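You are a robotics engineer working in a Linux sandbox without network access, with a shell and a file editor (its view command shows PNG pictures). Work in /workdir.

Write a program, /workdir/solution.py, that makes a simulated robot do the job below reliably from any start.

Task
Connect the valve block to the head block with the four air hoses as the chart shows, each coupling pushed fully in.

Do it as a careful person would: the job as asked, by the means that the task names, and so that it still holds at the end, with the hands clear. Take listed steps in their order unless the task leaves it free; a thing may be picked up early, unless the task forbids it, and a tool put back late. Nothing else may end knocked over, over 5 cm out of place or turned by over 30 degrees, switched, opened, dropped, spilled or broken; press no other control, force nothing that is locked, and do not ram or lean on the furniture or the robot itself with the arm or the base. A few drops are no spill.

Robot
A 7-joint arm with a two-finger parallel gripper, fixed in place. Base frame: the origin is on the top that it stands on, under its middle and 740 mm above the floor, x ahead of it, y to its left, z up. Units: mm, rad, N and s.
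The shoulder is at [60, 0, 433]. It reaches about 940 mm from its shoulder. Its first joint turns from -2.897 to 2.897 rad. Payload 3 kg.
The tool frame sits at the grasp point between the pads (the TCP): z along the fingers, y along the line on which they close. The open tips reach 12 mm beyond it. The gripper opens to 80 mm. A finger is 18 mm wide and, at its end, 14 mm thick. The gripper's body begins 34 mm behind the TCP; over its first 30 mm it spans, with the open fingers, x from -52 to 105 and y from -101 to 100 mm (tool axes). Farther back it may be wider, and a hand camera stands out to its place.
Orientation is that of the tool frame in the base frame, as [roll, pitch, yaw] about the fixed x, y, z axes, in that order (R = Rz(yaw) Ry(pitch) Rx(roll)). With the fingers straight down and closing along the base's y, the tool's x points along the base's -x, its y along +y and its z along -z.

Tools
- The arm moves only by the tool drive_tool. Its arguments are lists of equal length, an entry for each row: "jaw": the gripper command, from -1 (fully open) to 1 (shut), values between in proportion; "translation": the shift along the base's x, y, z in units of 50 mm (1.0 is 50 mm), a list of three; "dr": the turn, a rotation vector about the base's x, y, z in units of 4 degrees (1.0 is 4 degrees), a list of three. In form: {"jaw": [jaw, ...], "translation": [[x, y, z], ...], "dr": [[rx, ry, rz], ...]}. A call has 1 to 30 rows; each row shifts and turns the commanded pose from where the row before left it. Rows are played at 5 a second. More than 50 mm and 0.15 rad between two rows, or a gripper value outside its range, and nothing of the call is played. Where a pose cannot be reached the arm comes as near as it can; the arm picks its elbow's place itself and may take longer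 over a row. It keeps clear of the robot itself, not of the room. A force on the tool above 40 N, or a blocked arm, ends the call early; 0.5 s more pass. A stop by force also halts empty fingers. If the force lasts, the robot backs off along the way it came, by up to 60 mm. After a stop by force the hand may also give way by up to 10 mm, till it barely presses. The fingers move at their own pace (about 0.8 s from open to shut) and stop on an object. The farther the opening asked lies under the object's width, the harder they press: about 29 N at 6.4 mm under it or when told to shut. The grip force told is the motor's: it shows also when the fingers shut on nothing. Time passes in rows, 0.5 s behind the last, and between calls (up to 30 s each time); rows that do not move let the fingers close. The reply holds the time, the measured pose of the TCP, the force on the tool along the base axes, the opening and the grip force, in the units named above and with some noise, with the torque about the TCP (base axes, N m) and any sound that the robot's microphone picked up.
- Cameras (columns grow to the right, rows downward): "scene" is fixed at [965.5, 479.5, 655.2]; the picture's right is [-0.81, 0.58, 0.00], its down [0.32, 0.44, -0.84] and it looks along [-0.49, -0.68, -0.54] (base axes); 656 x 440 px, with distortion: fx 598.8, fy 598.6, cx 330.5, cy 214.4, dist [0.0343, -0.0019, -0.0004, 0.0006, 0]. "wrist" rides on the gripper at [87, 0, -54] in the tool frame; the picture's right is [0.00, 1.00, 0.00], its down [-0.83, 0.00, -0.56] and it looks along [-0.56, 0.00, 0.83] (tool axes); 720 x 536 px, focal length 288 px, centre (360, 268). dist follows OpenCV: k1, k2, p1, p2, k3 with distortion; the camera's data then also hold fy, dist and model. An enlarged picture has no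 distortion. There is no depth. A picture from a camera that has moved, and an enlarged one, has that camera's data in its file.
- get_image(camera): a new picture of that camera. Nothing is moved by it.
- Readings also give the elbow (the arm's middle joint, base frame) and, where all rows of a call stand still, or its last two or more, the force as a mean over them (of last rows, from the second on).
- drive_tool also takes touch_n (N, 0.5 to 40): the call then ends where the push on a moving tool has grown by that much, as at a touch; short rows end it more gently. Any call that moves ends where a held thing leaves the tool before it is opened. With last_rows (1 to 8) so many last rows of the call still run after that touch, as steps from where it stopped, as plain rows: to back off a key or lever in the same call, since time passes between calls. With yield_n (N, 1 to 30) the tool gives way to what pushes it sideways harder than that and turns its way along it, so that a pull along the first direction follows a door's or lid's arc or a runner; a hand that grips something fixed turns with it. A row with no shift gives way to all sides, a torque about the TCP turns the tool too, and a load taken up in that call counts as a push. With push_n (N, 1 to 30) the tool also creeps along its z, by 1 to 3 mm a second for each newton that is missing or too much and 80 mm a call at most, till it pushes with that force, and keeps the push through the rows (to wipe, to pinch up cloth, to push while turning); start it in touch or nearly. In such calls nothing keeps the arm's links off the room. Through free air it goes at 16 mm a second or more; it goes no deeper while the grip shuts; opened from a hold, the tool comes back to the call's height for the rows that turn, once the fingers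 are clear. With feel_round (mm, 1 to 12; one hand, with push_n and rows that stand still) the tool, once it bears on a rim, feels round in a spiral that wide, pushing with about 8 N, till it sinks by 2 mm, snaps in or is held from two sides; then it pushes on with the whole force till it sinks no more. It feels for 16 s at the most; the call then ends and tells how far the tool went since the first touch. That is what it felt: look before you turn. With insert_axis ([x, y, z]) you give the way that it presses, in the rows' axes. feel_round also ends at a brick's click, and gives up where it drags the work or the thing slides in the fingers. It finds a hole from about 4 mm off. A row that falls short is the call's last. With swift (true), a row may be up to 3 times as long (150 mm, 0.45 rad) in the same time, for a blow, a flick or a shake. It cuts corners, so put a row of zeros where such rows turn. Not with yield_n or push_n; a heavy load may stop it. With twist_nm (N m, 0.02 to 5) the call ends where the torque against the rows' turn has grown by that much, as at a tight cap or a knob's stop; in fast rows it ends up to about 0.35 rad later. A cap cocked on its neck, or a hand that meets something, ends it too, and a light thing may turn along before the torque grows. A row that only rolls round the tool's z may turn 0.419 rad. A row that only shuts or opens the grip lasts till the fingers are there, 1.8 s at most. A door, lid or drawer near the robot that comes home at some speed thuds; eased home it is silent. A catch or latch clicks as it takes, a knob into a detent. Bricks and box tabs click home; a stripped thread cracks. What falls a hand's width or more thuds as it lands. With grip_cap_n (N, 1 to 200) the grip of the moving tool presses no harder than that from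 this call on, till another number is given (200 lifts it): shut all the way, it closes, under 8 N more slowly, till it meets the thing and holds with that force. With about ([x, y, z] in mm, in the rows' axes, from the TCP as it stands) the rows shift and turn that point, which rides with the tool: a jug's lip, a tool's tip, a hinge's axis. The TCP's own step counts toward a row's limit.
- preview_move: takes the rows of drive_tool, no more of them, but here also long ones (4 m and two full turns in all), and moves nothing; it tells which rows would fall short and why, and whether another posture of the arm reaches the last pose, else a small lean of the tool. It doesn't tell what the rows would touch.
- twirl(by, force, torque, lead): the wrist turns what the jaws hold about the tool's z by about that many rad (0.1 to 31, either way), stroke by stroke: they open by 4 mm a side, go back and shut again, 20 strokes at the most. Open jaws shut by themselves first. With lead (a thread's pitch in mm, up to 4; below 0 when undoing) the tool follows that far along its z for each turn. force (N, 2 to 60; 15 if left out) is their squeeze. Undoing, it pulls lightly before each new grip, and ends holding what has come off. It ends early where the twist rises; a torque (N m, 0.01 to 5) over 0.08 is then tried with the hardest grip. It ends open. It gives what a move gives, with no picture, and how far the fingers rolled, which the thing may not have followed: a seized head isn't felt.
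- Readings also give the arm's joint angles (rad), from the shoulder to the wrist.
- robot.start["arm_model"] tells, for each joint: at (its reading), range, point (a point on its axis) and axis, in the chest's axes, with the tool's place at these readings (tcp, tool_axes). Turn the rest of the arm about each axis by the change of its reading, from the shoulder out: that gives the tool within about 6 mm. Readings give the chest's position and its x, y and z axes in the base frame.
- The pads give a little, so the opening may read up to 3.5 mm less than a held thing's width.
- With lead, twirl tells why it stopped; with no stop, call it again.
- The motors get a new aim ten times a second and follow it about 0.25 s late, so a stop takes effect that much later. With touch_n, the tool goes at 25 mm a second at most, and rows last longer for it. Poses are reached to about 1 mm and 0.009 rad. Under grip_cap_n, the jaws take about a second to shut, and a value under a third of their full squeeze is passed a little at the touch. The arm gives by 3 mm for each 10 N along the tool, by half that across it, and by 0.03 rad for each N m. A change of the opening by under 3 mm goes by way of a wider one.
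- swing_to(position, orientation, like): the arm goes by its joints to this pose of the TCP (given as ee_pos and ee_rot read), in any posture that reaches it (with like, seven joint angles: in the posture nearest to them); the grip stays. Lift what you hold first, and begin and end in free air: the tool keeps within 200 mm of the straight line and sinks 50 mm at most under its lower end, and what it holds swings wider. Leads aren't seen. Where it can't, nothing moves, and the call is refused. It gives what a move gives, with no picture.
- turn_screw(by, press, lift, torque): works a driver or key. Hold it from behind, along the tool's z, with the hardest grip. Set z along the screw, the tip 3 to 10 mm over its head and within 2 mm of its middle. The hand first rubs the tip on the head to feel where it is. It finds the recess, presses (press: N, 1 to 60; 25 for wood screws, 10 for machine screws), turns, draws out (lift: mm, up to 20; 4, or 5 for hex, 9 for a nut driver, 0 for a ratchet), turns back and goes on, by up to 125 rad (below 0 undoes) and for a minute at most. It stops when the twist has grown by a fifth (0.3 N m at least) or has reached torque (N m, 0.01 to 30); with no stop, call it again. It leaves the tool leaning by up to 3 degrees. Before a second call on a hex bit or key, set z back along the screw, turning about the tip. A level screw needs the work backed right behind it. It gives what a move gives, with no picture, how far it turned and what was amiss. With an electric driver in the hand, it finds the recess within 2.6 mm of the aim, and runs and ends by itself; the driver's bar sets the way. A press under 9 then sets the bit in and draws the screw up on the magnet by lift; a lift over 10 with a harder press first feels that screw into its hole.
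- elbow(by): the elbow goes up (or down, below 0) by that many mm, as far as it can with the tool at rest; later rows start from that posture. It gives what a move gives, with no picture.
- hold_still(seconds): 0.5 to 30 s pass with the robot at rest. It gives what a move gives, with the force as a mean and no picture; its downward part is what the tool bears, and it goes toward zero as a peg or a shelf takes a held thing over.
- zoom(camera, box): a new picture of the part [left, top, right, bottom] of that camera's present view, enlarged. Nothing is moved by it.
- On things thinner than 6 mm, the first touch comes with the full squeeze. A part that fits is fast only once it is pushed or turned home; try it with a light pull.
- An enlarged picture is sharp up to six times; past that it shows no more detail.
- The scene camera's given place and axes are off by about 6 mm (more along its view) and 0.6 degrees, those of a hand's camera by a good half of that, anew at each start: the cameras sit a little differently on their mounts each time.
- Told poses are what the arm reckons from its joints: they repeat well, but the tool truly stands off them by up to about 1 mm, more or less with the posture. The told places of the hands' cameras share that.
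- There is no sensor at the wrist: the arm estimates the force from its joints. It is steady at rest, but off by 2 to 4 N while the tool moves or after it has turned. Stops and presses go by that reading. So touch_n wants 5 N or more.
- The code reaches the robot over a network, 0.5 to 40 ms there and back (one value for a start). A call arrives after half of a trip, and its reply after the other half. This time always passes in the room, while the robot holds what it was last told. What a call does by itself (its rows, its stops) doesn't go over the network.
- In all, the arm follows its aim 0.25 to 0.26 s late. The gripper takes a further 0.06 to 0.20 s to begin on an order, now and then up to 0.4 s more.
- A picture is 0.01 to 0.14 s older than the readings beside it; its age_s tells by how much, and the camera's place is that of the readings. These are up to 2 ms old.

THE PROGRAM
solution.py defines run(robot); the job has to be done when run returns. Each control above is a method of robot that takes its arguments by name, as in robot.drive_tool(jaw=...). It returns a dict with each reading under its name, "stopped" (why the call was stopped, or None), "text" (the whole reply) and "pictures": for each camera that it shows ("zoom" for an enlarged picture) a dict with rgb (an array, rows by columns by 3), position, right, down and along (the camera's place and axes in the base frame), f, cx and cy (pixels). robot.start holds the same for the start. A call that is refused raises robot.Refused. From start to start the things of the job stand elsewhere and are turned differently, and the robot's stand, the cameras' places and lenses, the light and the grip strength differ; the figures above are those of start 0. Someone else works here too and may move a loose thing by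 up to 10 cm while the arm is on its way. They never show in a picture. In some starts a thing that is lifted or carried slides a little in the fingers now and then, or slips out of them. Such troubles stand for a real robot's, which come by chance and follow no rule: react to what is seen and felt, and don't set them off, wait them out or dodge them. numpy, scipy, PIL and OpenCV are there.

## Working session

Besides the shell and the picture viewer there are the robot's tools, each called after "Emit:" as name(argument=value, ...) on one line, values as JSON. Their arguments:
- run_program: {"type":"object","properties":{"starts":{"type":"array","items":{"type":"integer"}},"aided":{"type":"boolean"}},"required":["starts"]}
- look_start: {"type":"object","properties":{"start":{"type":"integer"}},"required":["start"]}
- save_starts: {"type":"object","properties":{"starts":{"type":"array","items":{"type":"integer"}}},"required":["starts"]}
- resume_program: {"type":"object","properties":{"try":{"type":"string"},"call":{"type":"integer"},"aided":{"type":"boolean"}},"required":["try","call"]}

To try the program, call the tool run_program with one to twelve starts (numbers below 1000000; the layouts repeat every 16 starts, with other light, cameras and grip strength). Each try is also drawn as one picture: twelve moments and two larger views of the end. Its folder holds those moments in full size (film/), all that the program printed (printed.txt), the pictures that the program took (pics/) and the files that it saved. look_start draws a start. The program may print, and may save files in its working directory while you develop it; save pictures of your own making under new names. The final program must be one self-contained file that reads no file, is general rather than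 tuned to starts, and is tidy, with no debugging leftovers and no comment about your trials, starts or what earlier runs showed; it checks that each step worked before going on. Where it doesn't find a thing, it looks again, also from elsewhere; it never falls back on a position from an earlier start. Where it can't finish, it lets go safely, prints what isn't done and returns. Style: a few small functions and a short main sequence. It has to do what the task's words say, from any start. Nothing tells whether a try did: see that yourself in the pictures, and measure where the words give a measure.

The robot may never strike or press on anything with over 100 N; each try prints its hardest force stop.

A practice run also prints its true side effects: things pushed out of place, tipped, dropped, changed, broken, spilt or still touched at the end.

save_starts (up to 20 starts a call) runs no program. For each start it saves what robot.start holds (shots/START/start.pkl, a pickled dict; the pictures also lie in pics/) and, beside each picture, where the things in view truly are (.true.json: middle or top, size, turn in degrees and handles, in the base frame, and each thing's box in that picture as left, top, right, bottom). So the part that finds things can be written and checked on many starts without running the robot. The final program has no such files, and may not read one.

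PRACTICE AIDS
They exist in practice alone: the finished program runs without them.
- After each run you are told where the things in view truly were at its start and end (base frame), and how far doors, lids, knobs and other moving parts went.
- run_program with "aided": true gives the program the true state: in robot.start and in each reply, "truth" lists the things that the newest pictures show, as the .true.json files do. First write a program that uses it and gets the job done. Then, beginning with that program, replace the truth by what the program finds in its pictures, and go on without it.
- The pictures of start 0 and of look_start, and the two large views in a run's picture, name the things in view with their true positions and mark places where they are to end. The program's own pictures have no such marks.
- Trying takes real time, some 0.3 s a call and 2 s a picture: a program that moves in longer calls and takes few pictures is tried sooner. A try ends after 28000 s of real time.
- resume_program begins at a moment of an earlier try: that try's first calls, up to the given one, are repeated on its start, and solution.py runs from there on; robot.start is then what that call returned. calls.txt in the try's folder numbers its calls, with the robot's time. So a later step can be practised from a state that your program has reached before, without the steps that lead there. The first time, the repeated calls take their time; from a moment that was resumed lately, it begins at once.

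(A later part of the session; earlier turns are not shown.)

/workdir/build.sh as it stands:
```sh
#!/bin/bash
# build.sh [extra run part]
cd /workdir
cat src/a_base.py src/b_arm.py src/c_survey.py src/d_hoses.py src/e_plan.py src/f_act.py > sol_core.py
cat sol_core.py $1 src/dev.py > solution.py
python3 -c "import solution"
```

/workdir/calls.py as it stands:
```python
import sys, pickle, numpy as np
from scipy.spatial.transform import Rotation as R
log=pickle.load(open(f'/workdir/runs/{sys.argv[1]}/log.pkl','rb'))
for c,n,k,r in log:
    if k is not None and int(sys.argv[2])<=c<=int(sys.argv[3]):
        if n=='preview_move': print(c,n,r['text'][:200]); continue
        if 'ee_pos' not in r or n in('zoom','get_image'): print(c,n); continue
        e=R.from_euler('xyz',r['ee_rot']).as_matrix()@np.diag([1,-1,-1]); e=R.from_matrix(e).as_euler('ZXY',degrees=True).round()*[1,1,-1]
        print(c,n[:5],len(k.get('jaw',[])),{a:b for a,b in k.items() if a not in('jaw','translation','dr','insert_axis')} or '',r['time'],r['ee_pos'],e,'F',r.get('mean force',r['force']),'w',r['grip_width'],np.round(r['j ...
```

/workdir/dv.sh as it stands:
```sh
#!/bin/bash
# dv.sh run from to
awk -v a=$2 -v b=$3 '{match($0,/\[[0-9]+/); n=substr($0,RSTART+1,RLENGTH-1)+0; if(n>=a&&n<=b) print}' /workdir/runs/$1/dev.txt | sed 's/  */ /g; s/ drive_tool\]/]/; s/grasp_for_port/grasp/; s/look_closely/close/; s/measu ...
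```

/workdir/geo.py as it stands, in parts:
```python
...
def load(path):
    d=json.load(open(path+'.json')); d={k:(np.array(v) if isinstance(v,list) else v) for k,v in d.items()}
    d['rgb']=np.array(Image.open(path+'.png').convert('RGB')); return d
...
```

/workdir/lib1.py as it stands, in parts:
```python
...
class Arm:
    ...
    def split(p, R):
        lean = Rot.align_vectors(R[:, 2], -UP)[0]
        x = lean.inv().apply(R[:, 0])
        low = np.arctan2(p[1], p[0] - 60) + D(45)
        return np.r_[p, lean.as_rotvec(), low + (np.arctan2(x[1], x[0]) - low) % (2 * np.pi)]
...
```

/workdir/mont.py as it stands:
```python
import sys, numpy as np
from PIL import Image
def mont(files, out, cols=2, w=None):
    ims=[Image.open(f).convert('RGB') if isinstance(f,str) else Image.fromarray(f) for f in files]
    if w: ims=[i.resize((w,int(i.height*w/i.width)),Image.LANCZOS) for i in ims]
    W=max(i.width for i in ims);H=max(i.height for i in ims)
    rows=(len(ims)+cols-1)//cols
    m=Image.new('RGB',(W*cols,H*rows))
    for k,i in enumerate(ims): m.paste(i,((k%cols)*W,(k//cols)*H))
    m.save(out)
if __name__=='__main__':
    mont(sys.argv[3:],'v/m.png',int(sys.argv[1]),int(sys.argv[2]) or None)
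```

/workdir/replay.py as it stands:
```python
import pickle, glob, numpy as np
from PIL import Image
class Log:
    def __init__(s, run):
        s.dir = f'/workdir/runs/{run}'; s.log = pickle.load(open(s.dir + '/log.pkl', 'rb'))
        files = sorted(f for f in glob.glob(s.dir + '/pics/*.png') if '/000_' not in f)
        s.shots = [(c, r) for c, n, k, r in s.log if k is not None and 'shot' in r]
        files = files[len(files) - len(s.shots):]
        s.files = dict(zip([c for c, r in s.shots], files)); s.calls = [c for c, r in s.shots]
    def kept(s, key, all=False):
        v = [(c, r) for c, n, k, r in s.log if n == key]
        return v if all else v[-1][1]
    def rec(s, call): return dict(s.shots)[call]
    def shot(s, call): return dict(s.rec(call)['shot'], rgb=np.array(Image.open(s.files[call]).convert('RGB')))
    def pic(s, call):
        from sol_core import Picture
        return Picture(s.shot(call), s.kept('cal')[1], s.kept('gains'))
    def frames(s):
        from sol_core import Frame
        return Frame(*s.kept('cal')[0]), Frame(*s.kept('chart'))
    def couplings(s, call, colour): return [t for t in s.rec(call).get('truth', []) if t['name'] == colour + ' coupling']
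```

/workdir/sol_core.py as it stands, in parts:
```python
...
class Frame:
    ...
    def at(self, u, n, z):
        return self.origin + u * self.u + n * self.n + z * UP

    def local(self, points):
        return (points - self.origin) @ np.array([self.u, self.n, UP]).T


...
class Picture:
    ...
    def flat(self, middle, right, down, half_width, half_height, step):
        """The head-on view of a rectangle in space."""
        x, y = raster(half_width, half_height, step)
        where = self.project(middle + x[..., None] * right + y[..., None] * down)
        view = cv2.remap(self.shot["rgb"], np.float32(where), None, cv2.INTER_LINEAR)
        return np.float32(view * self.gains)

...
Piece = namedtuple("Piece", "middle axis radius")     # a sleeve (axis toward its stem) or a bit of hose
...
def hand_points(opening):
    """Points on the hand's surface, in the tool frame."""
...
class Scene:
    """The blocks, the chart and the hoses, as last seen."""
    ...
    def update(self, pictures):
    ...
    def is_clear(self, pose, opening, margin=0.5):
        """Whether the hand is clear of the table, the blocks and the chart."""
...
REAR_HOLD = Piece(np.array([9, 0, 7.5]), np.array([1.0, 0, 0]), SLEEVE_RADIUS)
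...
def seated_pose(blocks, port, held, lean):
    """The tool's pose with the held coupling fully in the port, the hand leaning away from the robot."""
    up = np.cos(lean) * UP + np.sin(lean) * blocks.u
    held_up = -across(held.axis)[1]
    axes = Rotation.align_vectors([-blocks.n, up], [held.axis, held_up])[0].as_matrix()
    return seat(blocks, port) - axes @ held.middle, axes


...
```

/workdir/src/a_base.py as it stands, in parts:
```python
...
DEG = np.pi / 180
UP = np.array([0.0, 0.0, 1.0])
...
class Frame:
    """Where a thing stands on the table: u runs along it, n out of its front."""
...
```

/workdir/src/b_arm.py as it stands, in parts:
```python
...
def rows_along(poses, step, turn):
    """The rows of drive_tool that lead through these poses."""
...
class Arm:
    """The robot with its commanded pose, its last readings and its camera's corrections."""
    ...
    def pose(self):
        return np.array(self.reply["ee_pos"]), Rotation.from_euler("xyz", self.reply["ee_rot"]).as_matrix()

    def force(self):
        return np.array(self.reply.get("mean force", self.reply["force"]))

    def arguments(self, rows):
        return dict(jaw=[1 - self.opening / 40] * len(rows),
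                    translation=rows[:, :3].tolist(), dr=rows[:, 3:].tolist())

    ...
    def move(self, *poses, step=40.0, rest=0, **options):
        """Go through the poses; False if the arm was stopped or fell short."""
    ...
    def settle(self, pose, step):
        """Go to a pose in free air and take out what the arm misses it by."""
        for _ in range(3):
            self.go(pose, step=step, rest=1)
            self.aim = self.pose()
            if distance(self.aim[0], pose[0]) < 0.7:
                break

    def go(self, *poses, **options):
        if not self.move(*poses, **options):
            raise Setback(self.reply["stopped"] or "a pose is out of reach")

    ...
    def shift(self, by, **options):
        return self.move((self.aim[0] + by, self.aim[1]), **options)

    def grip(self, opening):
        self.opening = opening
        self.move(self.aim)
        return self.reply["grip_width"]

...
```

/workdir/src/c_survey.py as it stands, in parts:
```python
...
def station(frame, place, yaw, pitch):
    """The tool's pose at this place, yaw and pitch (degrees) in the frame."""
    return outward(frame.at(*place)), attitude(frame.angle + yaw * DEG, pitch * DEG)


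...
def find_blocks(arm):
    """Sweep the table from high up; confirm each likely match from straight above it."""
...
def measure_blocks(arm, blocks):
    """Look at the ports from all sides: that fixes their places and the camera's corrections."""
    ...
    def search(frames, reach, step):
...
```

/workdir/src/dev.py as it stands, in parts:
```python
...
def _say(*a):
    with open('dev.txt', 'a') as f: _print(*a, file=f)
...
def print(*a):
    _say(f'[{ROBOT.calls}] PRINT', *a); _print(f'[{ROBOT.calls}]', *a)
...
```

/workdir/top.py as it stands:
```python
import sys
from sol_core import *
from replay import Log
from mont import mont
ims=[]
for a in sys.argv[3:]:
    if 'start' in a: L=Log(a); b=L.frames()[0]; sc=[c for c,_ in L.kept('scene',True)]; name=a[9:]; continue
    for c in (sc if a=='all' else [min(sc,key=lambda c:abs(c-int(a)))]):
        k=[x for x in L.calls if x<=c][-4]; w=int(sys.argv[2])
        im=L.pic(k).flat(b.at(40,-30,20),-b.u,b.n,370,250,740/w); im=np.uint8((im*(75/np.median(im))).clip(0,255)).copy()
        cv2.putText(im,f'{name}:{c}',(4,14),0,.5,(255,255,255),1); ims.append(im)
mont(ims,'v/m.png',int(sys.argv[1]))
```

View /workdir/v/m.png

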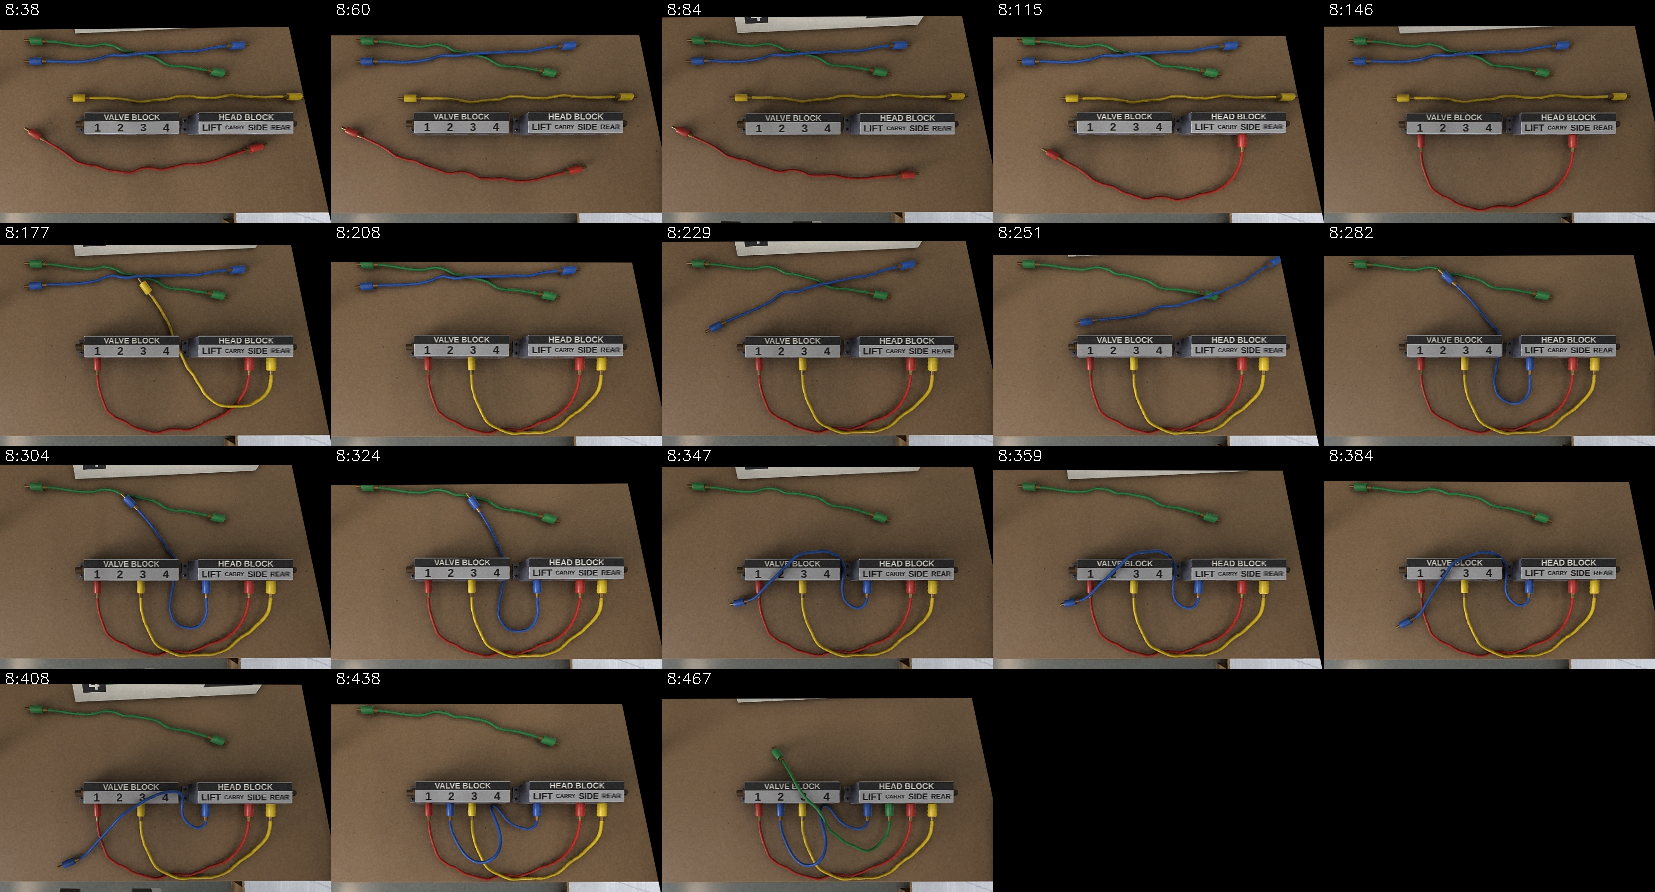

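```bash
cd /workdir && ./dv.sh 013_start4 0 600 150 | grep -v "close\|went.*snap\|hold" | sed 's/; the commanded.*//; s/ chart.*//' | head -64; python3 top.py 5 330 013_start4 all
```

```text
[15] fit_ports: [479.2 -36.8] -0.04 [-0.1 -0.5 0.1] [-0.2 -0.37 0.07]
[21] least_lean: 6 6
[25] least_lean: 7 12
[37] over: r -239,-105,10 h182 p1, 299,-77,8 h4 p0 | y -167,-59,8 h182 p1, 330,-41,9 h4 p4 | g -225,-144,10 h180 p4, 157,-3,56 h37 p14 | b -124,-177,8
[38] grasp: green 5 [5.2 4.4] -3.7 open 27.0
[44] grasp: green 5 [5. 6.1] 0.3 open 27.0
 [57] went: [0.2, -4.3, 1.8]
[60] push_home: FAILED
[80] over: r -239,-105,9 h183 p1, 298,-77,9 h5 p3 | y -167,-58,8 h182 p-2, 331,-42,8 h7 p1 | g 171,-37,13 h10 p4 | b -123,-176,9 h185 p0, 340,-125,10 
[80] grasp: green 3 none
[85] PRINT Trying again: there is no room to take the green hose
[98] over: r -240,-106,9 h182 p1, 299,-77,9 h4 p3 | y -168,-58,8 h181 p2, 330,-42,8 h7 p1 | g 172,-37,12 h10 p6 | b -123,-177,9 h186 p2, 342,-126,8 h7
[98] grasp: green 3 none
[102] PRINT Trying again: there is no room to take the green hose
[114] over: r -240,-105,9 h183 p2, 298,-77,10 h3 p1 | y -167,-58,10 h182 p6, 331,-41,9 h7 p3 | g 171,-37,13 h10 p11 | b -123,-177,9 h185 p5, 342,-125,
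[114] grasp: green 3 none
[118] PRINT Trying again: there is no room to take the green hose
[130] over: r -237,-105,12 h182 p7, 299,-77,9 h4 p2 | y -168,-58,9 h182 p-4, 331,-41,8 h8 p1 | g 172,-38,10 h9 p4 | b -123,-177,8 h186 p-2, 342,-125,9
[130] grasp: green 3 none
[135] PRINT Trying again: there is no room to take the green hose
[147] over: r -239,-105,10 h182 p1, 299,-77,9 h5 p6 | y -169,-59,8 h182 p1, 330,-41,9 h8 p6 | g 172,-37,11 h10 p3 | b -123,-176,9 h185 p3, 342,-126,9 
[147] grasp: green 3 none
[151] PRINT Trying again: there is no room to take the green hose
[163] over: r -240,-106,9 h182 p2, 299,-78,9 h5 p4 | y -168,-58,9 h181 p0, 331,-41,9 h8 p6 | g 171,-37,14 h10 p7 | b -124,-177,9 h186 p2, 342,-125,8 h
[163] grasp: green 3 none
[166] clearing_move: [-34. 100. 13.] by [-40. -150. 0.]
 [173] stopped in row 15: touch
 [174] stopped in row 3: touch
[187] over: r -238,-105,11 h183 p2, 299,-77,9 h3 p-1 | y -169,-59,8 h182 p0, 331,-41,9 h8 p5 | g 194,-36,12 h23 p-9 | b -123,-177,9 h185 p4, 342,-125,
[187] grasp: green 3 none
[188] clearing_move: [111. -64. 27.] by [-0. 140. 0.]
 [200] heard: thud
[208] over: r -240,-105,10 h182 p4, 298,-77,9 h5 p2 | y -167,-58,10 h181 p1, 331,-42,8 h6 p-1 | g 259,94,9 h27 p-6 | b -124,-178,8 h186 p-1, 341,-126,
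[209] grasp: green 3 [4.7 4.9] 5.6 open 27.0
[214] grasp: green 3 [4.6 4.3] 6.5 open 27.0
[239] over: r -240,-106,9 h182 p1, 299,-78,9 h5 p4 | y -168,-58,8 h181 p1, 332,-42,8 h7 p1 | g | b -124,-177,9 h185 p4, 343,-126,8 h6 p1
[239] grasp: yellow 7 none
[240] clearing_move: [-119. -57. 13.] by [-30. -10. 0.]
[259] over: r -239,-105,10 h182 p4, 298,-78,9 h3 p2 | y -198,-70,8 h183 p0, 301,-44,8 h6 p2 | g | b -124,-177,9 h184 p4, 342,-125,9 h7 p2
[260] grasp: yellow 7 [11. 6.1] 0.0 open 27.0
[266] grasp: yellow 7 [11. 5.5] 0.3 open 27.0
[294] over: r -239,-105,9 h182 p3, 299,-78,9 h6 p6 | y 182,-66,8 h1 p0 | g | b -124,-177,8 h186 p0, 342,-125,9 h9 p5
[295] grasp: yellow 2 [5. 6.1] -0.0 open 27.0
[300] grasp: yellow 2 [5. 4.3] -0.2 open 27.0
[324] over: r -239,-105,9 h182 p2, 300,-80,9 h2 p4 | y | g | b -123,-177,9 h184 p5, 342,-126,8 h6 p-1
[325] grasp: red 6 [1.9 9.1] 18.2 open 33.0
[330] grasp: red 6 [3.5 7.6] 10.0 open 33.0
[354] over: r 217,-126,9 h343 p-3 | y | g | b -123,-177,10 h185 p1, 342,-125,8 h7 p1
[354] grasp: red 0 none
[355] clearing_move: [169. -112. 13.] by [0. 40. 0.]
[375] over: r 193,-135,8 h346 p-2 | y | g | b -124,-176,9 h185 p3, 343,-126,8 h9 p1
[375] grasp: red 0 none
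[376] clearing_move: [144. -122. 13.] by [0. 40. 0.]
[396] over: r 160,-148,8 h338 p-1 | y | g | b -124,-177,9 h185 p2, 341,-126,8 h9 p1
[397] grasp: red 0 [-0. 6.] 0.6 open 27.0
[401] grasp: red 0 [0.1 5.1] -1.3 open 27.0
 [403] stopped in row 10: touch
[403] PRINT Trying again: the hand met something on its way down
[417] over: r 160,-148,8 h338 p-1 | y | g | b -123,-177,9 h184 p5, 341,-125,9 h11 p4
[418] grasp: red 0 [-0. 6.] 0.6 open 27.0
[422] grasp: red 0 [0.1 4.9] -1.5 open 27.0
 [424] stopped in row 10: touch
[424] PRINT Trying again: the hand met something on its way down
[436] over: r 160,-147,8 h339 p-2 | y | g | b -123,-177,9 h186 p-2, 343,-126,8 h9 p0
```

View /workdir/v/m.png

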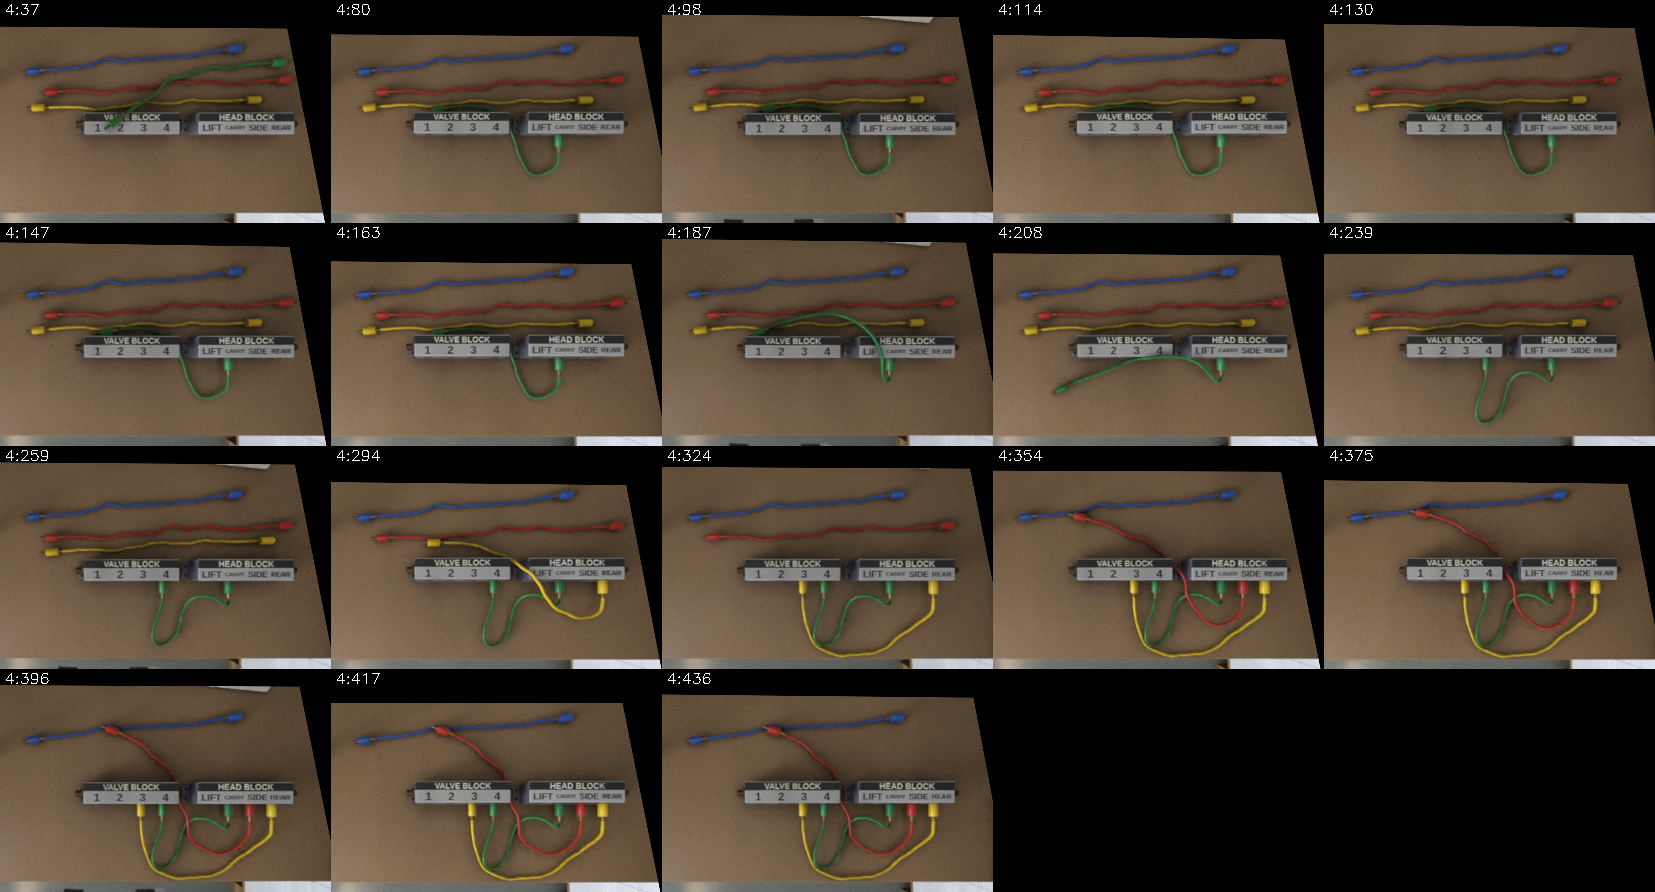

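```bash
cd /workdir && cat > scn.py <<'EOF'
import sys
from sol_core import *
from replay import Log
from mont import mont
def scene_at(run,call):
    L=Log(run); b,ch=L.frames(); c=min((c for c,_ in L.kept('scene',True)),key=lambda c:abs(c-call))
    pics=[L.pic(k) for k in [x for x in L.calls if x<=c][-4:]]
    sc=Scene(b,ch); sc.update(pics); return L,sc,pics
COL=dict(red=(255,120,120),blue=(0,255,255),green=(150,255,150),yellow=(255,255,200))
if __name__=='__main__':
    ims=[]
    for a in sys.argv[3:]:
        run,call,u,n,h=a.split(':'); L,sc,pics=scene_at(run,int(call)); b=sc.blocks; u,n,h=float(u),float(n),float(h); st=2*h/500
        im=pics[2].flat(b.at(u,n,5),-b.u,b.n,h,h*.7,st); im=np.uint8((im*(75/np.median(im))).clip(0,255)).copy()
        px=lambda p:(int(250-(b.local(p)[0]-u)/st),int(175+(b.local(p)[1]-n)/st))
        for c,H in sc.hoses.items():
            for p in H.line: cv2.circle(im,px(p),1,COL[c],-1)
            for s in H.sleeves: cv2.arrowedLine(im,px(s.middle),px(s.middle+27*s.axis),(255,255,255),1)
        ims.append(im)
    mont(ims,'v/m.png',int(sys.argv[1]),int(sys.argv[2]))
EOF
python3 scn.py 3 500 013_start4:417:160:-148:80 013_start4:98:100:0:160 013_start3:45:0:-20:420; cp v/m.png v/a.png; ./dv.sh 013_start3 0 46 250; ./dv.sh 013_start6 0 600 150 | grep -v "close\|went.*snap\|hold\|PRINT" | sed 's/; the commanded.*//; s/ chart.*//' | grep -v "grasp.*open" | head -50;  python3 top.py 5 330 013_start6 all
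```

```text
[15] fit_ports: [295.6 384.1] 45.14 [0.9 -1.1 -2.5] [0.24 -0.1 -0.22]
[29] least_lean: 7 24
[41] over: r -135,-83,10 h176 p4, 396,-23,10 h16 p5 | y -240,-70,9 h197 p-3, 249,-78,9 h344 p-4 | g -234,-142,9 h180 p4, 195,-132,10 h2 p1 | b -148,-186,8 h185 p1, 318,-141,11 h7 p5 chart [98. -222.]
[41] grasp: yellow 7 none
[45] PRINT Trying again: there is no room to take the yellow hose
[15] fit_ports: [480. -86.7] 0.01 [-2. 2. -3.7] [-0.15 -0.16 -0.08]
[21] least_lean: 6 6
[25] least_lean: 7 12
[38] over: r -265,-88,9 h179 p5, 275,-86,9 h1 p2 | y -147,-196,8 h182 p2, 351,-184,9 h360 p-1 | g -184,-125,8 h179 p-1, 245,-139,9 h359 p2 | b -280,-1
[68] over: r 209,-124,9 h347 p2 | y -147,-196,9 h180 p4, 351,-184,9 h1 p3 | g -183,-125,8 h178 p1, 245,-140,10 h358 p-1 | b -281,-131,8 h173 p1, 180,-
[68] grasp: red 0 none
[69] clearing_move: [145. -108. 13.] by [0. 40. 0.]
[89] over: r 191,-125,10 h346 p-1 | y -147,-196,8 h182 p1, 351,-184,9 h360 p0 | g -183,-124,9 h177 p2, 245,-139,10 h360 p0 | b -279,-131,9 h172 p3, 18
[89] grasp: red 0 none
[90] clearing_move: [123. -105. 13.] by [0. 40. 0.]
[111] over: r 169,-126,11 h342 p1 | y -146,-195,8 h180 p-1, 350,-183,10 h1 p3 | g -183,-124,9 h177 p5, 245,-141,10 h0 p2 | b -282,-133,9 h175 p-4, 178
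[111] grasp: red 0 none
[112] clearing_move: [114. -108. 13.] by [10. 40. 0.]
[133] over: r 154,-130,8 h337 p-2 | y -147,-196,8 h182 p1, 352,-184,9 h0 p2 | g -183,-124,8 h179 p-2, 245,-143,9 h3 p1 | b -280,-132,9 h173 p2, 180,-2
[133] grasp: red 0 none
[134] clearing_move: [105. -109. 13.] by [10. 40. 0.]
[153] over: r 135,-133,9 h332 p2 | y -147,-196,9 h181 p3, 352,-184,9 h1 p4 | g -184,-124,8 h178 p1, 244,-146,9 h5 p6 | b -283,-133,8 h173 p0, 180,-219
[153] grasp: red 0 none
[154] clearing_move: [88. -106. 13.] by [0. 40. 0.]
[173] over: r 98,-141,8 h317 p-1 | y -146,-196,9 h180 p4, 351,-184,9 h1 p3 | g -183,-124,8 h178 p1, 242,-146,10 h6 p1 | b -280,-132,8 h174 p-0, 177,-2
 [185] heard: thud; stopped in row 17: the held thing left the tool
[198] over: r 256,-149,8 h312 p1 | y -147,-196,8 h181 p-1, 351,-184,9 h1 p2 | g -186,-123,9 h172 p2, 241,-170,9 h355 p2 | b -280,-132,9 h172 p2, 180,-
 [210] heard: thud; stopped in row 14: the held thing left the tool
[222] over: r 243,126,13 h30 p-1 | y -148,-196,8 h181 p2, 351,-184,9 h2 p0 | g -187,-122,9 h172 p5, 237,-172,11 h352 p3 | b -279,-131,10 h171 p4, 179,
[253] over: r | y -147,-196,8 h181 p0, 350,-183,11 h5 p6 | g -188,-122,8 h173 p1, 238,-173,10 h351 p-1 | b -280,-132,9 h173 p4, 179,-218,10 h347 p-4 c
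[253] grasp: green 5 none
[254] clearing_move: [-75. -131. 13.] by [-0. 30. 0.]
[274] over: r | y -146,-196,9 h180 p6, 350,-183,10 h3 p4 | g -186,-85,9 h171 p4, 237,-147,10 h354 p5 | b -280,-132,9 h172 p5, 180,-218,11 h349 p1 char
[308] over: r | y -145,-195,10 h180 p6, 351,-183,10 h4 p1 | g 26,-137,9 h279 p-2 | b -279,-131,10 h171 p7, 178,-217,15 h351 p10
[339] over: r | y -146,-196,9 h180 p2, 351,-183,9 h3 p0 | g | b -279,-131,9 h171 p5, 180,-218,11 h348 p0
 [359] REACH: row 2 (row 2: joint 6, 7 at its end (1 is at the shoulder); short by 19.0 mm and 0.017 rad)
[369] over: r | y -151,-197,8 h182 p-1, 346,-184,9 h358 p0 | g | b 131,-198,9 h308 p-2
 [380] heard: thud; stopped in row 17: the held thing left the tool
[393] over: r | y -147,-196,11 h180 p9, 347,-184,9 h357 p-1 | g | b 208,123,18 h35 p-13
 [404] heard: thud; stopped in row 11: the held thing left the tool
[417] over: r | y -149,-196,10 h181 p4, 346,-184,8 h358 p1 | g | b 211,195,10 h50 p-7
[446] over: r | y -150,-197,9 h181 p6, 347,-184,9 h357 p-1 | g | b
[446] grasp: yellow 7 none
[447] clearing_move: [246. -178. 13.] by [0. 70. 0.]
[467] over: r | y -142,-200,8 h194 p-2, 345,-90,9 h12 p6 | g | b
[467] grasp: yellow 7 none
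[468] clearing_move: [26. -161. 13.] by [0. 80. 0.]
```

View /workdir/v/a.png

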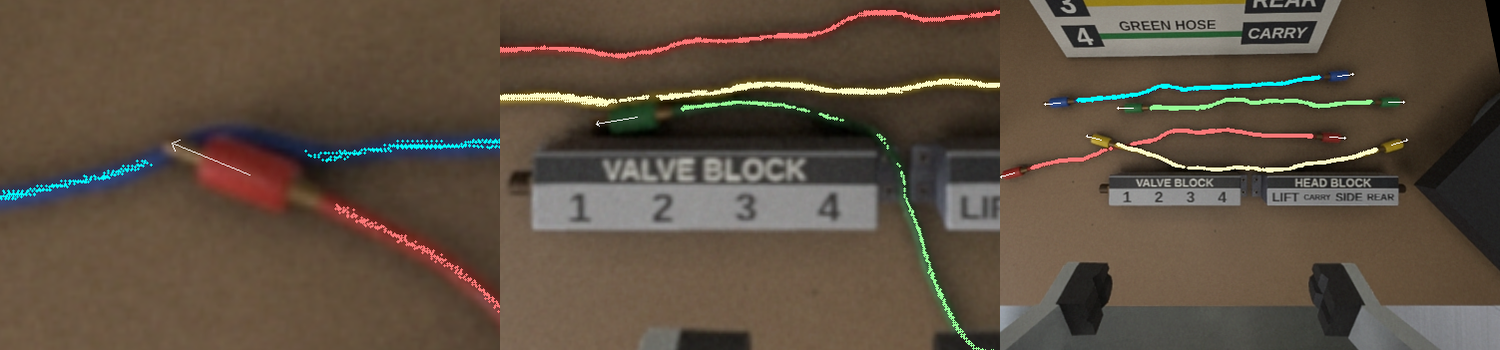

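View /workdir/v/m.png

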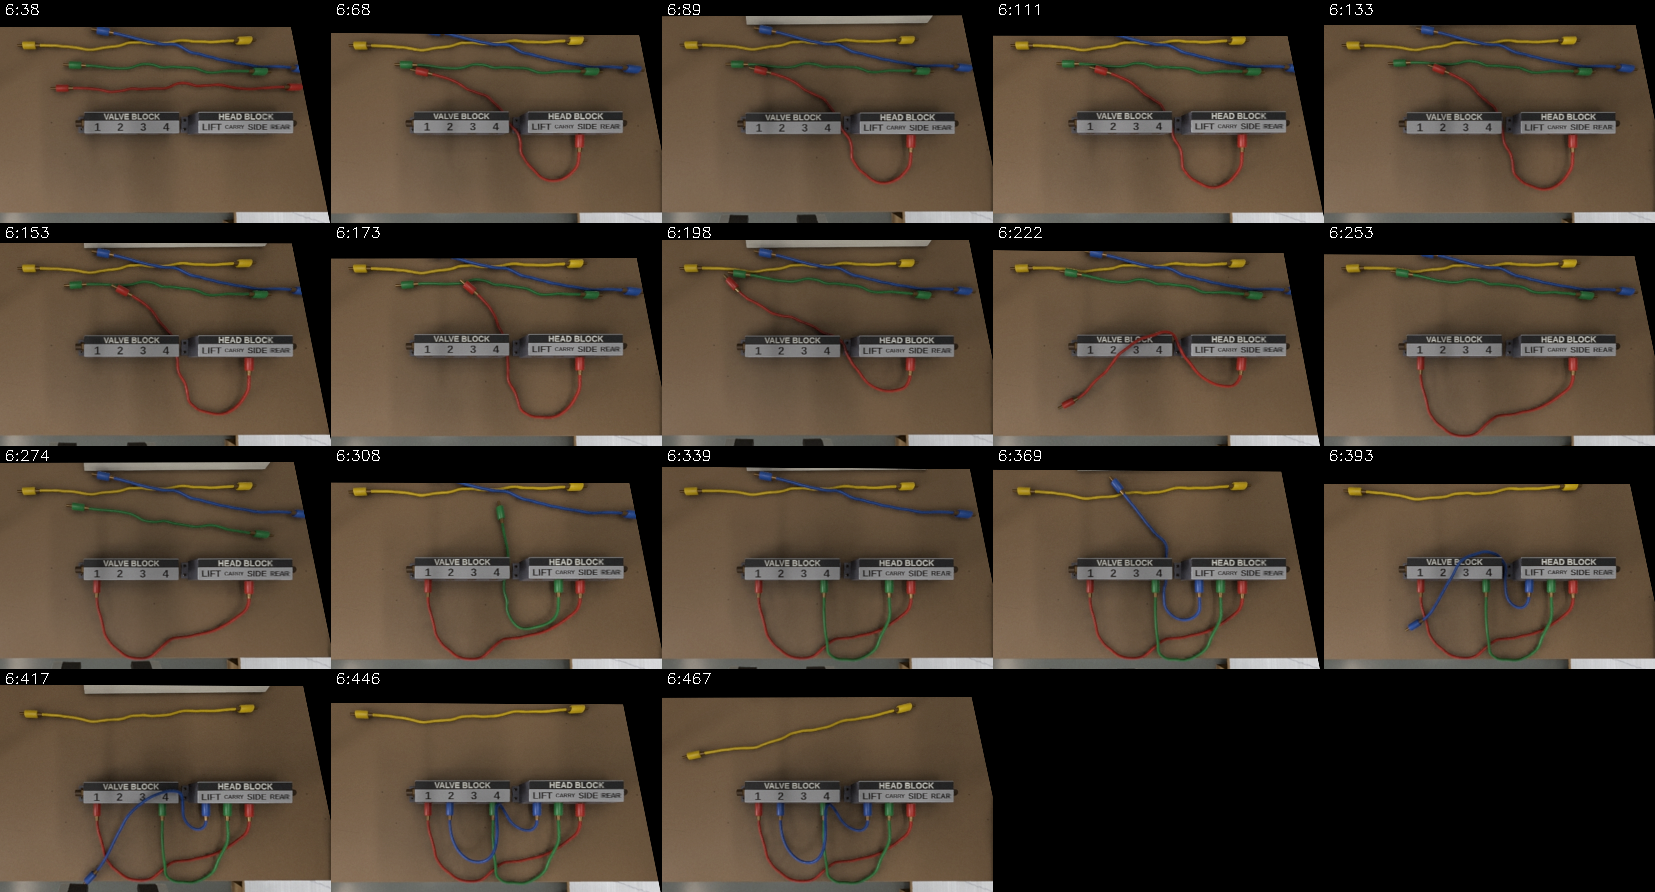

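```bash
cd /workdir && ./dv.sh 013_start9 0 50; python3 calls.py 013_start9 19 45 j | cut -c1-260 | awk 'NR==1||NR%4==0'; ./dv.sh 013_start13 0 50;  python3 calls.py 013_start13 18 45 j | cut -c1-260 | awk 'NR==1||NR%4==0'; python3 - <<'EOF'
import pickle
for run in('013_start9','013_start13'):
    log=pickle.load(open(f'/workdir/runs/{run}/log.pkl','rb'))
    T=[r['text'] for c,n,k,r in log if n=='preview_move']; print(T[-1],'\n',T[-14])
EOF
```

```text
[15] fit_ports: [365.6 242.8] 45.01 [-1.3 0.9 -7.1] [-0.18 0.32 0.08]
[23] least_lean: 6 24
[45] PRINT No hose is connected: a port is out of reach
19 get_image
22 preview_move would fall short: row 4 (row 4: the arm would meet the robot's body; short by 11.0 mm and 0.0 rad; another posture of the arm reaches the last pose)
26 preview_move every row is in reach
30 preview_move would fall short: row 4 (row 4: the arm would meet the robot's body; short by 53.0 mm and 0.0 rad; another posture of the arm reaches the last pose)
34 preview_move would fall short: row 4 (row 4: the arm would meet the robot's body; short by 44.0 mm and 0.0 rad; another posture of the arm reaches the last pose)
38 preview_move would fall short: row 4 (row 4: the arm would meet the robot's body; short by 37.0 mm and 0.0 rad; another posture of the arm reaches the last pose)
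42 preview_move would fall short: row 4 (row 4: the arm would meet the robot's body; short by 31.0 mm and 0.0 rad; another posture of the arm reaches the last pose)
[15] fit_ports: [379.8 -87.3] -0.09 [0.4 -2.6 3.9] [-0.19 0.41 -0.14]
[22] least_lean: 6 18
[24] least_lean: 4 6
[44] PRINT No hose is connected: a port is out of reach
18 drive 8  33.1 [407.6, -6.7, 259.9] [-90.  -0.  70.] F [-0.4, -2.0, 1.7] w 79.9 [ 0.33  0.16  0.14  2.59 -1.03  1.43 -0.35]
21 preview_move would fall short: row 3, 4, 5 (row 3: the arm would meet the robot's body; short by 4.0 mm and 0.017 rad; no clear posture reaches the last pose from here; it does with the tool turned by [-0.175, 0.1
25 preview_move every row is in reach
29 preview_move would fall short: row 3, 4, 5 (row 3: the arm would meet the robot's body; short by 8.0 mm and 0.035 rad; no clear posture reaches the last pose from here; it does with the tool turned by [0.0, 0.262,
33 preview_move would fall short: row 4, 5 (row 4: the arm would meet the robot's body; short by 57.0 mm and 0.0 rad; no clear posture reaches the last pose from here; it does with the tool turned by [0.0, 0.262, 0.0
37 preview_move would fall short: row 4, 5 (row 4: the arm would meet the robot's body; short by 40.0 mm and 0.0 rad; no clear posture reaches the last pose from here; it does with the tool turned by [-0.14, 0.192, 0
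41 preview_move would fall short: row 4, 5 (row 4: the arm would meet the robot's body; short by 22.0 mm and 0.0 rad; no clear posture reaches the last pose from here; it does with the tool turned by [-0.14, 0.192, 0
would fall short: row 4 (row 4: the arm would meet the robot's body; short by 26.0 mm and 0.0 rad; another posture of the arm reaches the last pose) 
 would fall short: row 4 (row 4: the arm would meet the robot's body; short by 48.0 mm and 0.0 rad; another posture of the arm reaches the last pose)
would fall short: row 4, 5 (row 4: the arm would meet the robot's body; short by 10.0 mm and 0.0 rad; another posture of the arm reaches the last pose) 
 would fall short: row 4, 5 (row 4: the arm would meet the robot's body; short by 67.0 mm and 0.0 rad; no clear posture reaches the last pose from here; it does with the tool turned by [0.0, 0.262, 0.0] rad about the base axes)
```

```bash
cd /workdir && cat > src/x_probe.py <<'EOF'

import re
def run(robot):
    arm = Arm(robot)
    blocks = measure_blocks(arm, find_blocks(arm))
    scene = Scene(blocks, Frame(*blocks.at(0,-400,0)[:2], blocks.angle))
    arm.go(station(blocks,(0,60,170),270,0))
    p = seated_pose(blocks, 7, REAR_HOLD, 30*DEG)
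    arm.go((p[0]+120*blocks.u+90*UP, p[1]))
    out=[]
    for flip in (1,-1):
      for pitch in (0,15,30,45):
        for lean in (24,30,36,42,48):
            held = Piece(np.array([flip*9,0,7.5]), np.array([flip*np.cos(pitch*DEG),0,np.sin(pitch*DEG)]), 8)
            p = seated_pose(blocks, 7, held, lean*DEG); row=[]
            for off in (0,17,38):
                q = p[0]+off*blocks.n
                rows = rows_along([arm.aim,(q+70*blocks.u,p[1]),(q-50*blocks.u,p[1])],150,.6)
                t = robot.preview_move(**arm.arguments(rows))['text']
                m = re.search(r'short by ([\d.]+)', t)
                row.append((50-float(m[1]) if m else 50, 'body' in t))
            low=(p[0]+hand_points(26)@p[1].T)[:,2].min()
            _say(flip,pitch,lean,[f'{a:.0f}'+('' if b else '*') for a,b in row],'low %.0f'%low, scene.is_clear(p,26))
EOF
./build.sh src/x_probe.py
```

```text
(no output)
```

Emit:
run_program(starts=[13,9], aided=true)

```text
start 13: the program ran to its end; ended at 34 s after 137 calls; force stops 0; side effects: none; picture: runs/014_start13/film.png
truly, at the start (base frame, mm): red hose middle [490.0, -168.0, 4.0]; red coupling middle [758.0, -160.0, 8.0], turned 94.0 degrees; red coupling middle [223.0, -146.0, 8.0], turned 80.0 degrees; blue hose middle [355.0, -258.0, 4.0]; blue coupling middle [589.0, -265.0, 8.0], turned 88.0 degrees; blue coupling middle [121.0, -249.0, 8.0], turned 88.0 degrees; yellow hose middle [495.0, -18.0, 4.0]; yellow coupling middle [743.0, -30.0, 8.0], turned 87.0 degrees; yellow coupling middle [246.0, -6.0, 8.0], turned 87.0 degrees; green hose middle [304.0, -197.0, 4.0]; green coupling middle [517.0, -218.0, 8.0], turned 84.0 degrees; green coupling middle [91.0, -173.0, 8.0], turned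 85.0 degrees; hose chart middle [423.0, -418.0, 133.0], turned -179.0 degrees
truly, at the end (base frame, mm): red hose middle [490.0, -168.0, 4.0]; red coupling middle [758.0, -160.0, 8.0], turned 94.0 degrees; red coupling middle [223.0, -146.0, 8.0], turned 80.0 degrees; blue hose middle [355.0, -258.0, 4.0]; blue coupling middle [589.0, -265.0, 8.0], turned 88.0 degrees; yellow hose middle [495.0, -18.0, 4.0]; yellow coupling middle [743.0, -30.0, 8.0], turned 87.0 degrees; yellow coupling middle [246.0, -6.0, 8.0], turned 87.0 degrees; green hose middle [304.0, -197.0, 4.0]; green coupling middle [517.0, -218.0, 8.0], turned 84.0 degrees; green coupling middle [91.0, -173.0, 8.0], turned 85.0 degrees; hose chart middle [423.0, -418.0, 133.0], turned -179.0 degrees

start 9: the program ran to its end; ended at 34 s after 137 calls; force stops 0; side effects: none; picture: runs/014_start9/film.png
truly, at the start (base frame, mm): red hose middle [425.0, 188.0, 4.0]; red coupling middle [600.0, 393.0, 8.0], turned 139.0 degrees; red coupling middle [255.0, -19.0, 8.0], turned 144.0 degrees; blue hose middle [638.0, 177.0, 4.0]; blue coupling middle [825.0, 318.0, 8.0], turned 127.0 degrees; blue coupling middle [451.0, 37.0, 8.0], turned 127.0 degrees; yellow hose middle [382.0, 349.0, 4.0]; yellow coupling middle [557.0, 526.0, 8.0], turned 135.0 degrees; yellow coupling middle [208.0, 171.0, 8.0], turned 135.0 degrees; green hose middle [381.0, 100.0, 6.0]; green coupling middle [555.0, 222.0, 8.0], turned 130.0 degrees; green coupling middle [188.0, 11.0, 8.0], turned 110.0 degrees
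truly, at the end (base frame, mm): red hose middle [425.0, 188.0, 4.0]; red coupling middle [600.0, 393.0, 8.0], turned 139.0 degrees; blue hose middle [638.0, 177.0, 4.0]; blue coupling middle [825.0, 318.0, 8.0], turned 127.0 degrees; blue coupling middle [451.0, 37.0, 8.0], turned 127.0 degrees; yellow hose middle [382.0, 349.0, 4.0]; yellow coupling middle [557.0, 526.0, 8.0], turned 135.0 degrees; yellow coupling middle [208.0, 171.0, 8.0], turned 135.0 degrees; green hose middle [381.0, 100.0, 6.0]; green coupling middle [555.0, 222.0, 8.0], turned 130.0 degrees; green coupling middle [188.0, 11.0, 8.0], turned 110.0 degrees; hose chart middle [642.0, 7.0, 133.0], turned -136.0 degrees
```

```bash
cd /workdir && paste <(grep low runs/014_start13/dev.txt | tr -d "[]',") <(grep low runs/014_start9/dev.txt | tr -d "[]'," | cut -d' ' -f4-6)
```

```text
1 0 24 -29 -30 -34 low 11 False	-9 -26 -46
1 0 30 -16 -23 -25 low 9 False	10 -7 -29
1 0 36 -10 -15 -18 low 5 False	24 8 -14
1 0 42 -1 -6 -10 low -5 False	27 10 -11
1 0 48 2 2 0 low -15 False	28 10 -10
1 15 24 -35 -35 -35 low 7 True	-27 -44 -65
1 15 30 -24 -25 -25 low 5 True	-15 -32 -54
1 15 36 -15 -19 -19 low -1 False	0 -17 -37
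1 15 42 -9 -11 -11 low -11 False	13 -4 -25
1 15 48 0 -2 -2 low -20 False	24 6 -14
1 30 24 -40 -40 -40 low 3 True	-46 -64 40
1 30 30 -31 -31 -31 low -1 False	-36 -52 -71
1 30 36 -22 -22 -22 low -10 False	-24 -41 -61
1 30 42 -14 -14 -12 low -19 False	-10 -27 -49
1 30 48 -6 -7 -5 low -29 False	1 -15 -36
1 45 24 -46 -46 -46 low -2 False	-67 41 30
1 45 30 -39 -39 -39 low -11 False	-56 -71 35
1 45 36 -31 -31 -31 low -21 False	-45 -62 43
1 45 42 -22 -22 -22 low -30 False	-32 -50 -70
1 45 48 -12 -12 -12 low -39 False	-21 -37 -59
-1 0 24 -29 -30 -31 low 11 False	-9 -25 -46
-1 0 30 -18 -23 -25 low 9 False	-1 -7 -29
-1 0 36 -10 -15 -18 low 5 False	5 6 -15
-1 0 42 -1 -6 -9 low -5 False	10 10 -11
-1 0 48 2 2 0 low -15 False	15 10 -11
-1 15 24 -35 -35 -35 low 7 True	-28 -45 -66
-1 15 30 -24 -24 -25 low 5 True	-16 -33 -54
-1 15 36 -16 -19 -19 low -1 False	-4 -16 -37
-1 15 42 -9 -11 -11 low -11 False	2 -4 -25
-1 15 48 1 -2 -3 low -20 False	9 7 -14
-1 30 24 -40 -40 -40 low 3 True	-48 -64 47
-1 30 30 -31 -31 -31 low -1 False	-36 -54 -70
-1 30 36 -23 -23 -23 low -10 False	-24 -41 -63
-1 30 42 -14 -14 -13 low -19 False	-11 -27 -49
-1 30 48 -6 -8 -5 low -29 False	2 -16 -36
-1 45 24 -45 -45 -45 low -20 False	37 35 43
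-1 45 30 -39 -39 -39 low -19 False	40 39 45
-1 45 36 -31 -31 -31 low -21 False	-49 -65 47
-1 45 42 -23 -23 -23 low -30 False	-35 -51 -70
-1 45 48 -13 -13 -13 low -39 False	-24 -39 -60
```

```bash
cd /workdir && cat > src/x_probe.py <<'EOF'

import re
def run(robot):
    arm = Arm(robot)
    blocks = measure_blocks(arm, find_blocks(arm))
    arm.go(station(blocks,(0,60,170),270,0))
    arm.grip(15)
    H=lambda pitch,back=11,d=9:Piece(back*np.array([np.cos(pitch*DEG),0,np.sin(pitch*DEG)])+d*np.array([-np.sin(pitch*DEG),0,np.cos(pitch*DEG)]), np.array([np.cos(pitch*DEG),0,np.sin(pitch*DEG)]), 8)
    for lean,pitch in ((36,0),(44,0),(44,-12),(44,12)):
        p = seated_pose(blocks, 4, H(pitch), lean*DEG); q=p[0]+90*blocks.n
        arm.settle((q+40*UP,p[1]),20)
        arm.move((q-15*UP,p[1]),step=2,touch_n=5); pose=arm.pose()
        _say('touch',lean,pitch,pose[0].round(1),'model low %.1f'%(pose[0]+hand_points(15)@pose[1].T)[:,2].min(),arm.force())
        arm.shift(40*UP)
    p = seated_pose(blocks, 7, REAR_HOLD, 36*DEG)
    arm.go((p[0]+120*blocks.u+90*UP, p[1]))
    def margin(q,R,over):
        rows = rows_along([arm.aim,(q+70*blocks.u,R),(q-over*blocks.u,R)],150,.6)
        t = robot.preview_move(**arm.arguments(rows))['text']
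        m = re.search(r'short by ([\d.]+) mm and ([\d.]+)', t)
        return f'{over-float(m[1]):.0f}'+('' if float(m[2])==0 else f'/{m[2]}') if m else f'>{over}'
    for lean in (0,20,36,40,44):
        p = seated_pose(blocks, 7, H(0), lean*DEG)
        _say('lean',lean,'off',*[margin(p[0]+off*blocks.n,p[1],20) for off in (-60,-40,-20,-10,0,7,14,25,40,80,120)])
        _say('lean',lean,'up',*[margin(p[0]+14*blocks.n+z*UP,p[1],20) for z in (-10,0,10,20,40,70)])
    for pitch in (-20,-10,-5,5):
        p = seated_pose(blocks, 7, H(pitch), 40*DEG)
        _say('pitch',pitch,*[margin(p[0]+off*blocks.n,p[1],20) for off in (0,14,28)])
    for yaw in (-20,-10,-5,5,10):
        p = seated_pose(blocks, 7, H(0), 40*DEG)
        _say('yaw',yaw,*[margin(p[0]+off*blocks.n,Rotation.from_rotvec(yaw*DEG*UP).as_matrix()@p[1],20) for off in (0,14,28)])
    p = seated_pose(blocks, 7, H(0), 38*DEG)
    arm.go((p[0]+60*blocks.u+20*blocks.n+10*UP,p[1]),step=10,touch_n=8)
    arm.move((p[0]+14*blocks.n+10*UP,p[1]),step=5,touch_n=8,rest=2)
    _say(blocks.local(arm.pose()[0])-blocks.local(p[0]))
    robot.zoom(camera='scene',box=[400,120,640,280])
    arm.shift(60*blocks.u+40*UP)
EOF
./build.sh src/x_probe.py
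```

```text
(no output)
```

Emit:
run_program(starts=[13], aided=true)

```text
start 13: the program ran to its end; ended at 73 s after 149 calls; force stops 0; side effects: none; picture: runs/015_start13/film.png
truly, at the start (base frame, mm): red hose middle [490.0, -168.0, 4.0]; red coupling middle [758.0, -160.0, 8.0], turned 94.0 degrees; red coupling middle [223.0, -146.0, 8.0], turned 80.0 degrees; blue hose middle [355.0, -258.0, 4.0]; blue coupling middle [589.0, -265.0, 8.0], turned 88.0 degrees; blue coupling middle [121.0, -249.0, 8.0], turned 88.0 degrees; yellow hose middle [495.0, -18.0, 4.0]; yellow coupling middle [743.0, -30.0, 8.0], turned 87.0 degrees; yellow coupling middle [246.0, -6.0, 8.0], turned 87.0 degrees; green hose middle [304.0, -197.0, 4.0]; green coupling middle [517.0, -218.0, 8.0], turned 84.0 degrees; green coupling middle [91.0, -173.0, 8.0], turned 85.0 degrees; hose chart middle [423.0, -418.0, 133.0], turned -179.0 degrees
truly, at the end (base frame, mm): red hose middle [490.0, -168.0, 4.0]; red coupling middle [758.0, -160.0, 8.0], turned 94.0 degrees; red coupling middle [223.0, -146.0, 8.0], turned 80.0 degrees; blue hose middle [355.0, -258.0, 4.0]; blue coupling middle [589.0, -265.0, 8.0], turned 88.0 degrees; yellow hose middle [495.0, -18.0, 4.0]; yellow coupling middle [743.0, -30.0, 8.0], turned 87.0 degrees; yellow coupling middle [246.0, -6.0, 8.0], turned 87.0 degrees; green hose middle [304.0, -197.0, 4.0]; green coupling middle [517.0, -218.0, 8.0], turned 84.0 degrees; hose chart middle [423.0, -418.0, 133.0], turned -179.0 degrees
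```

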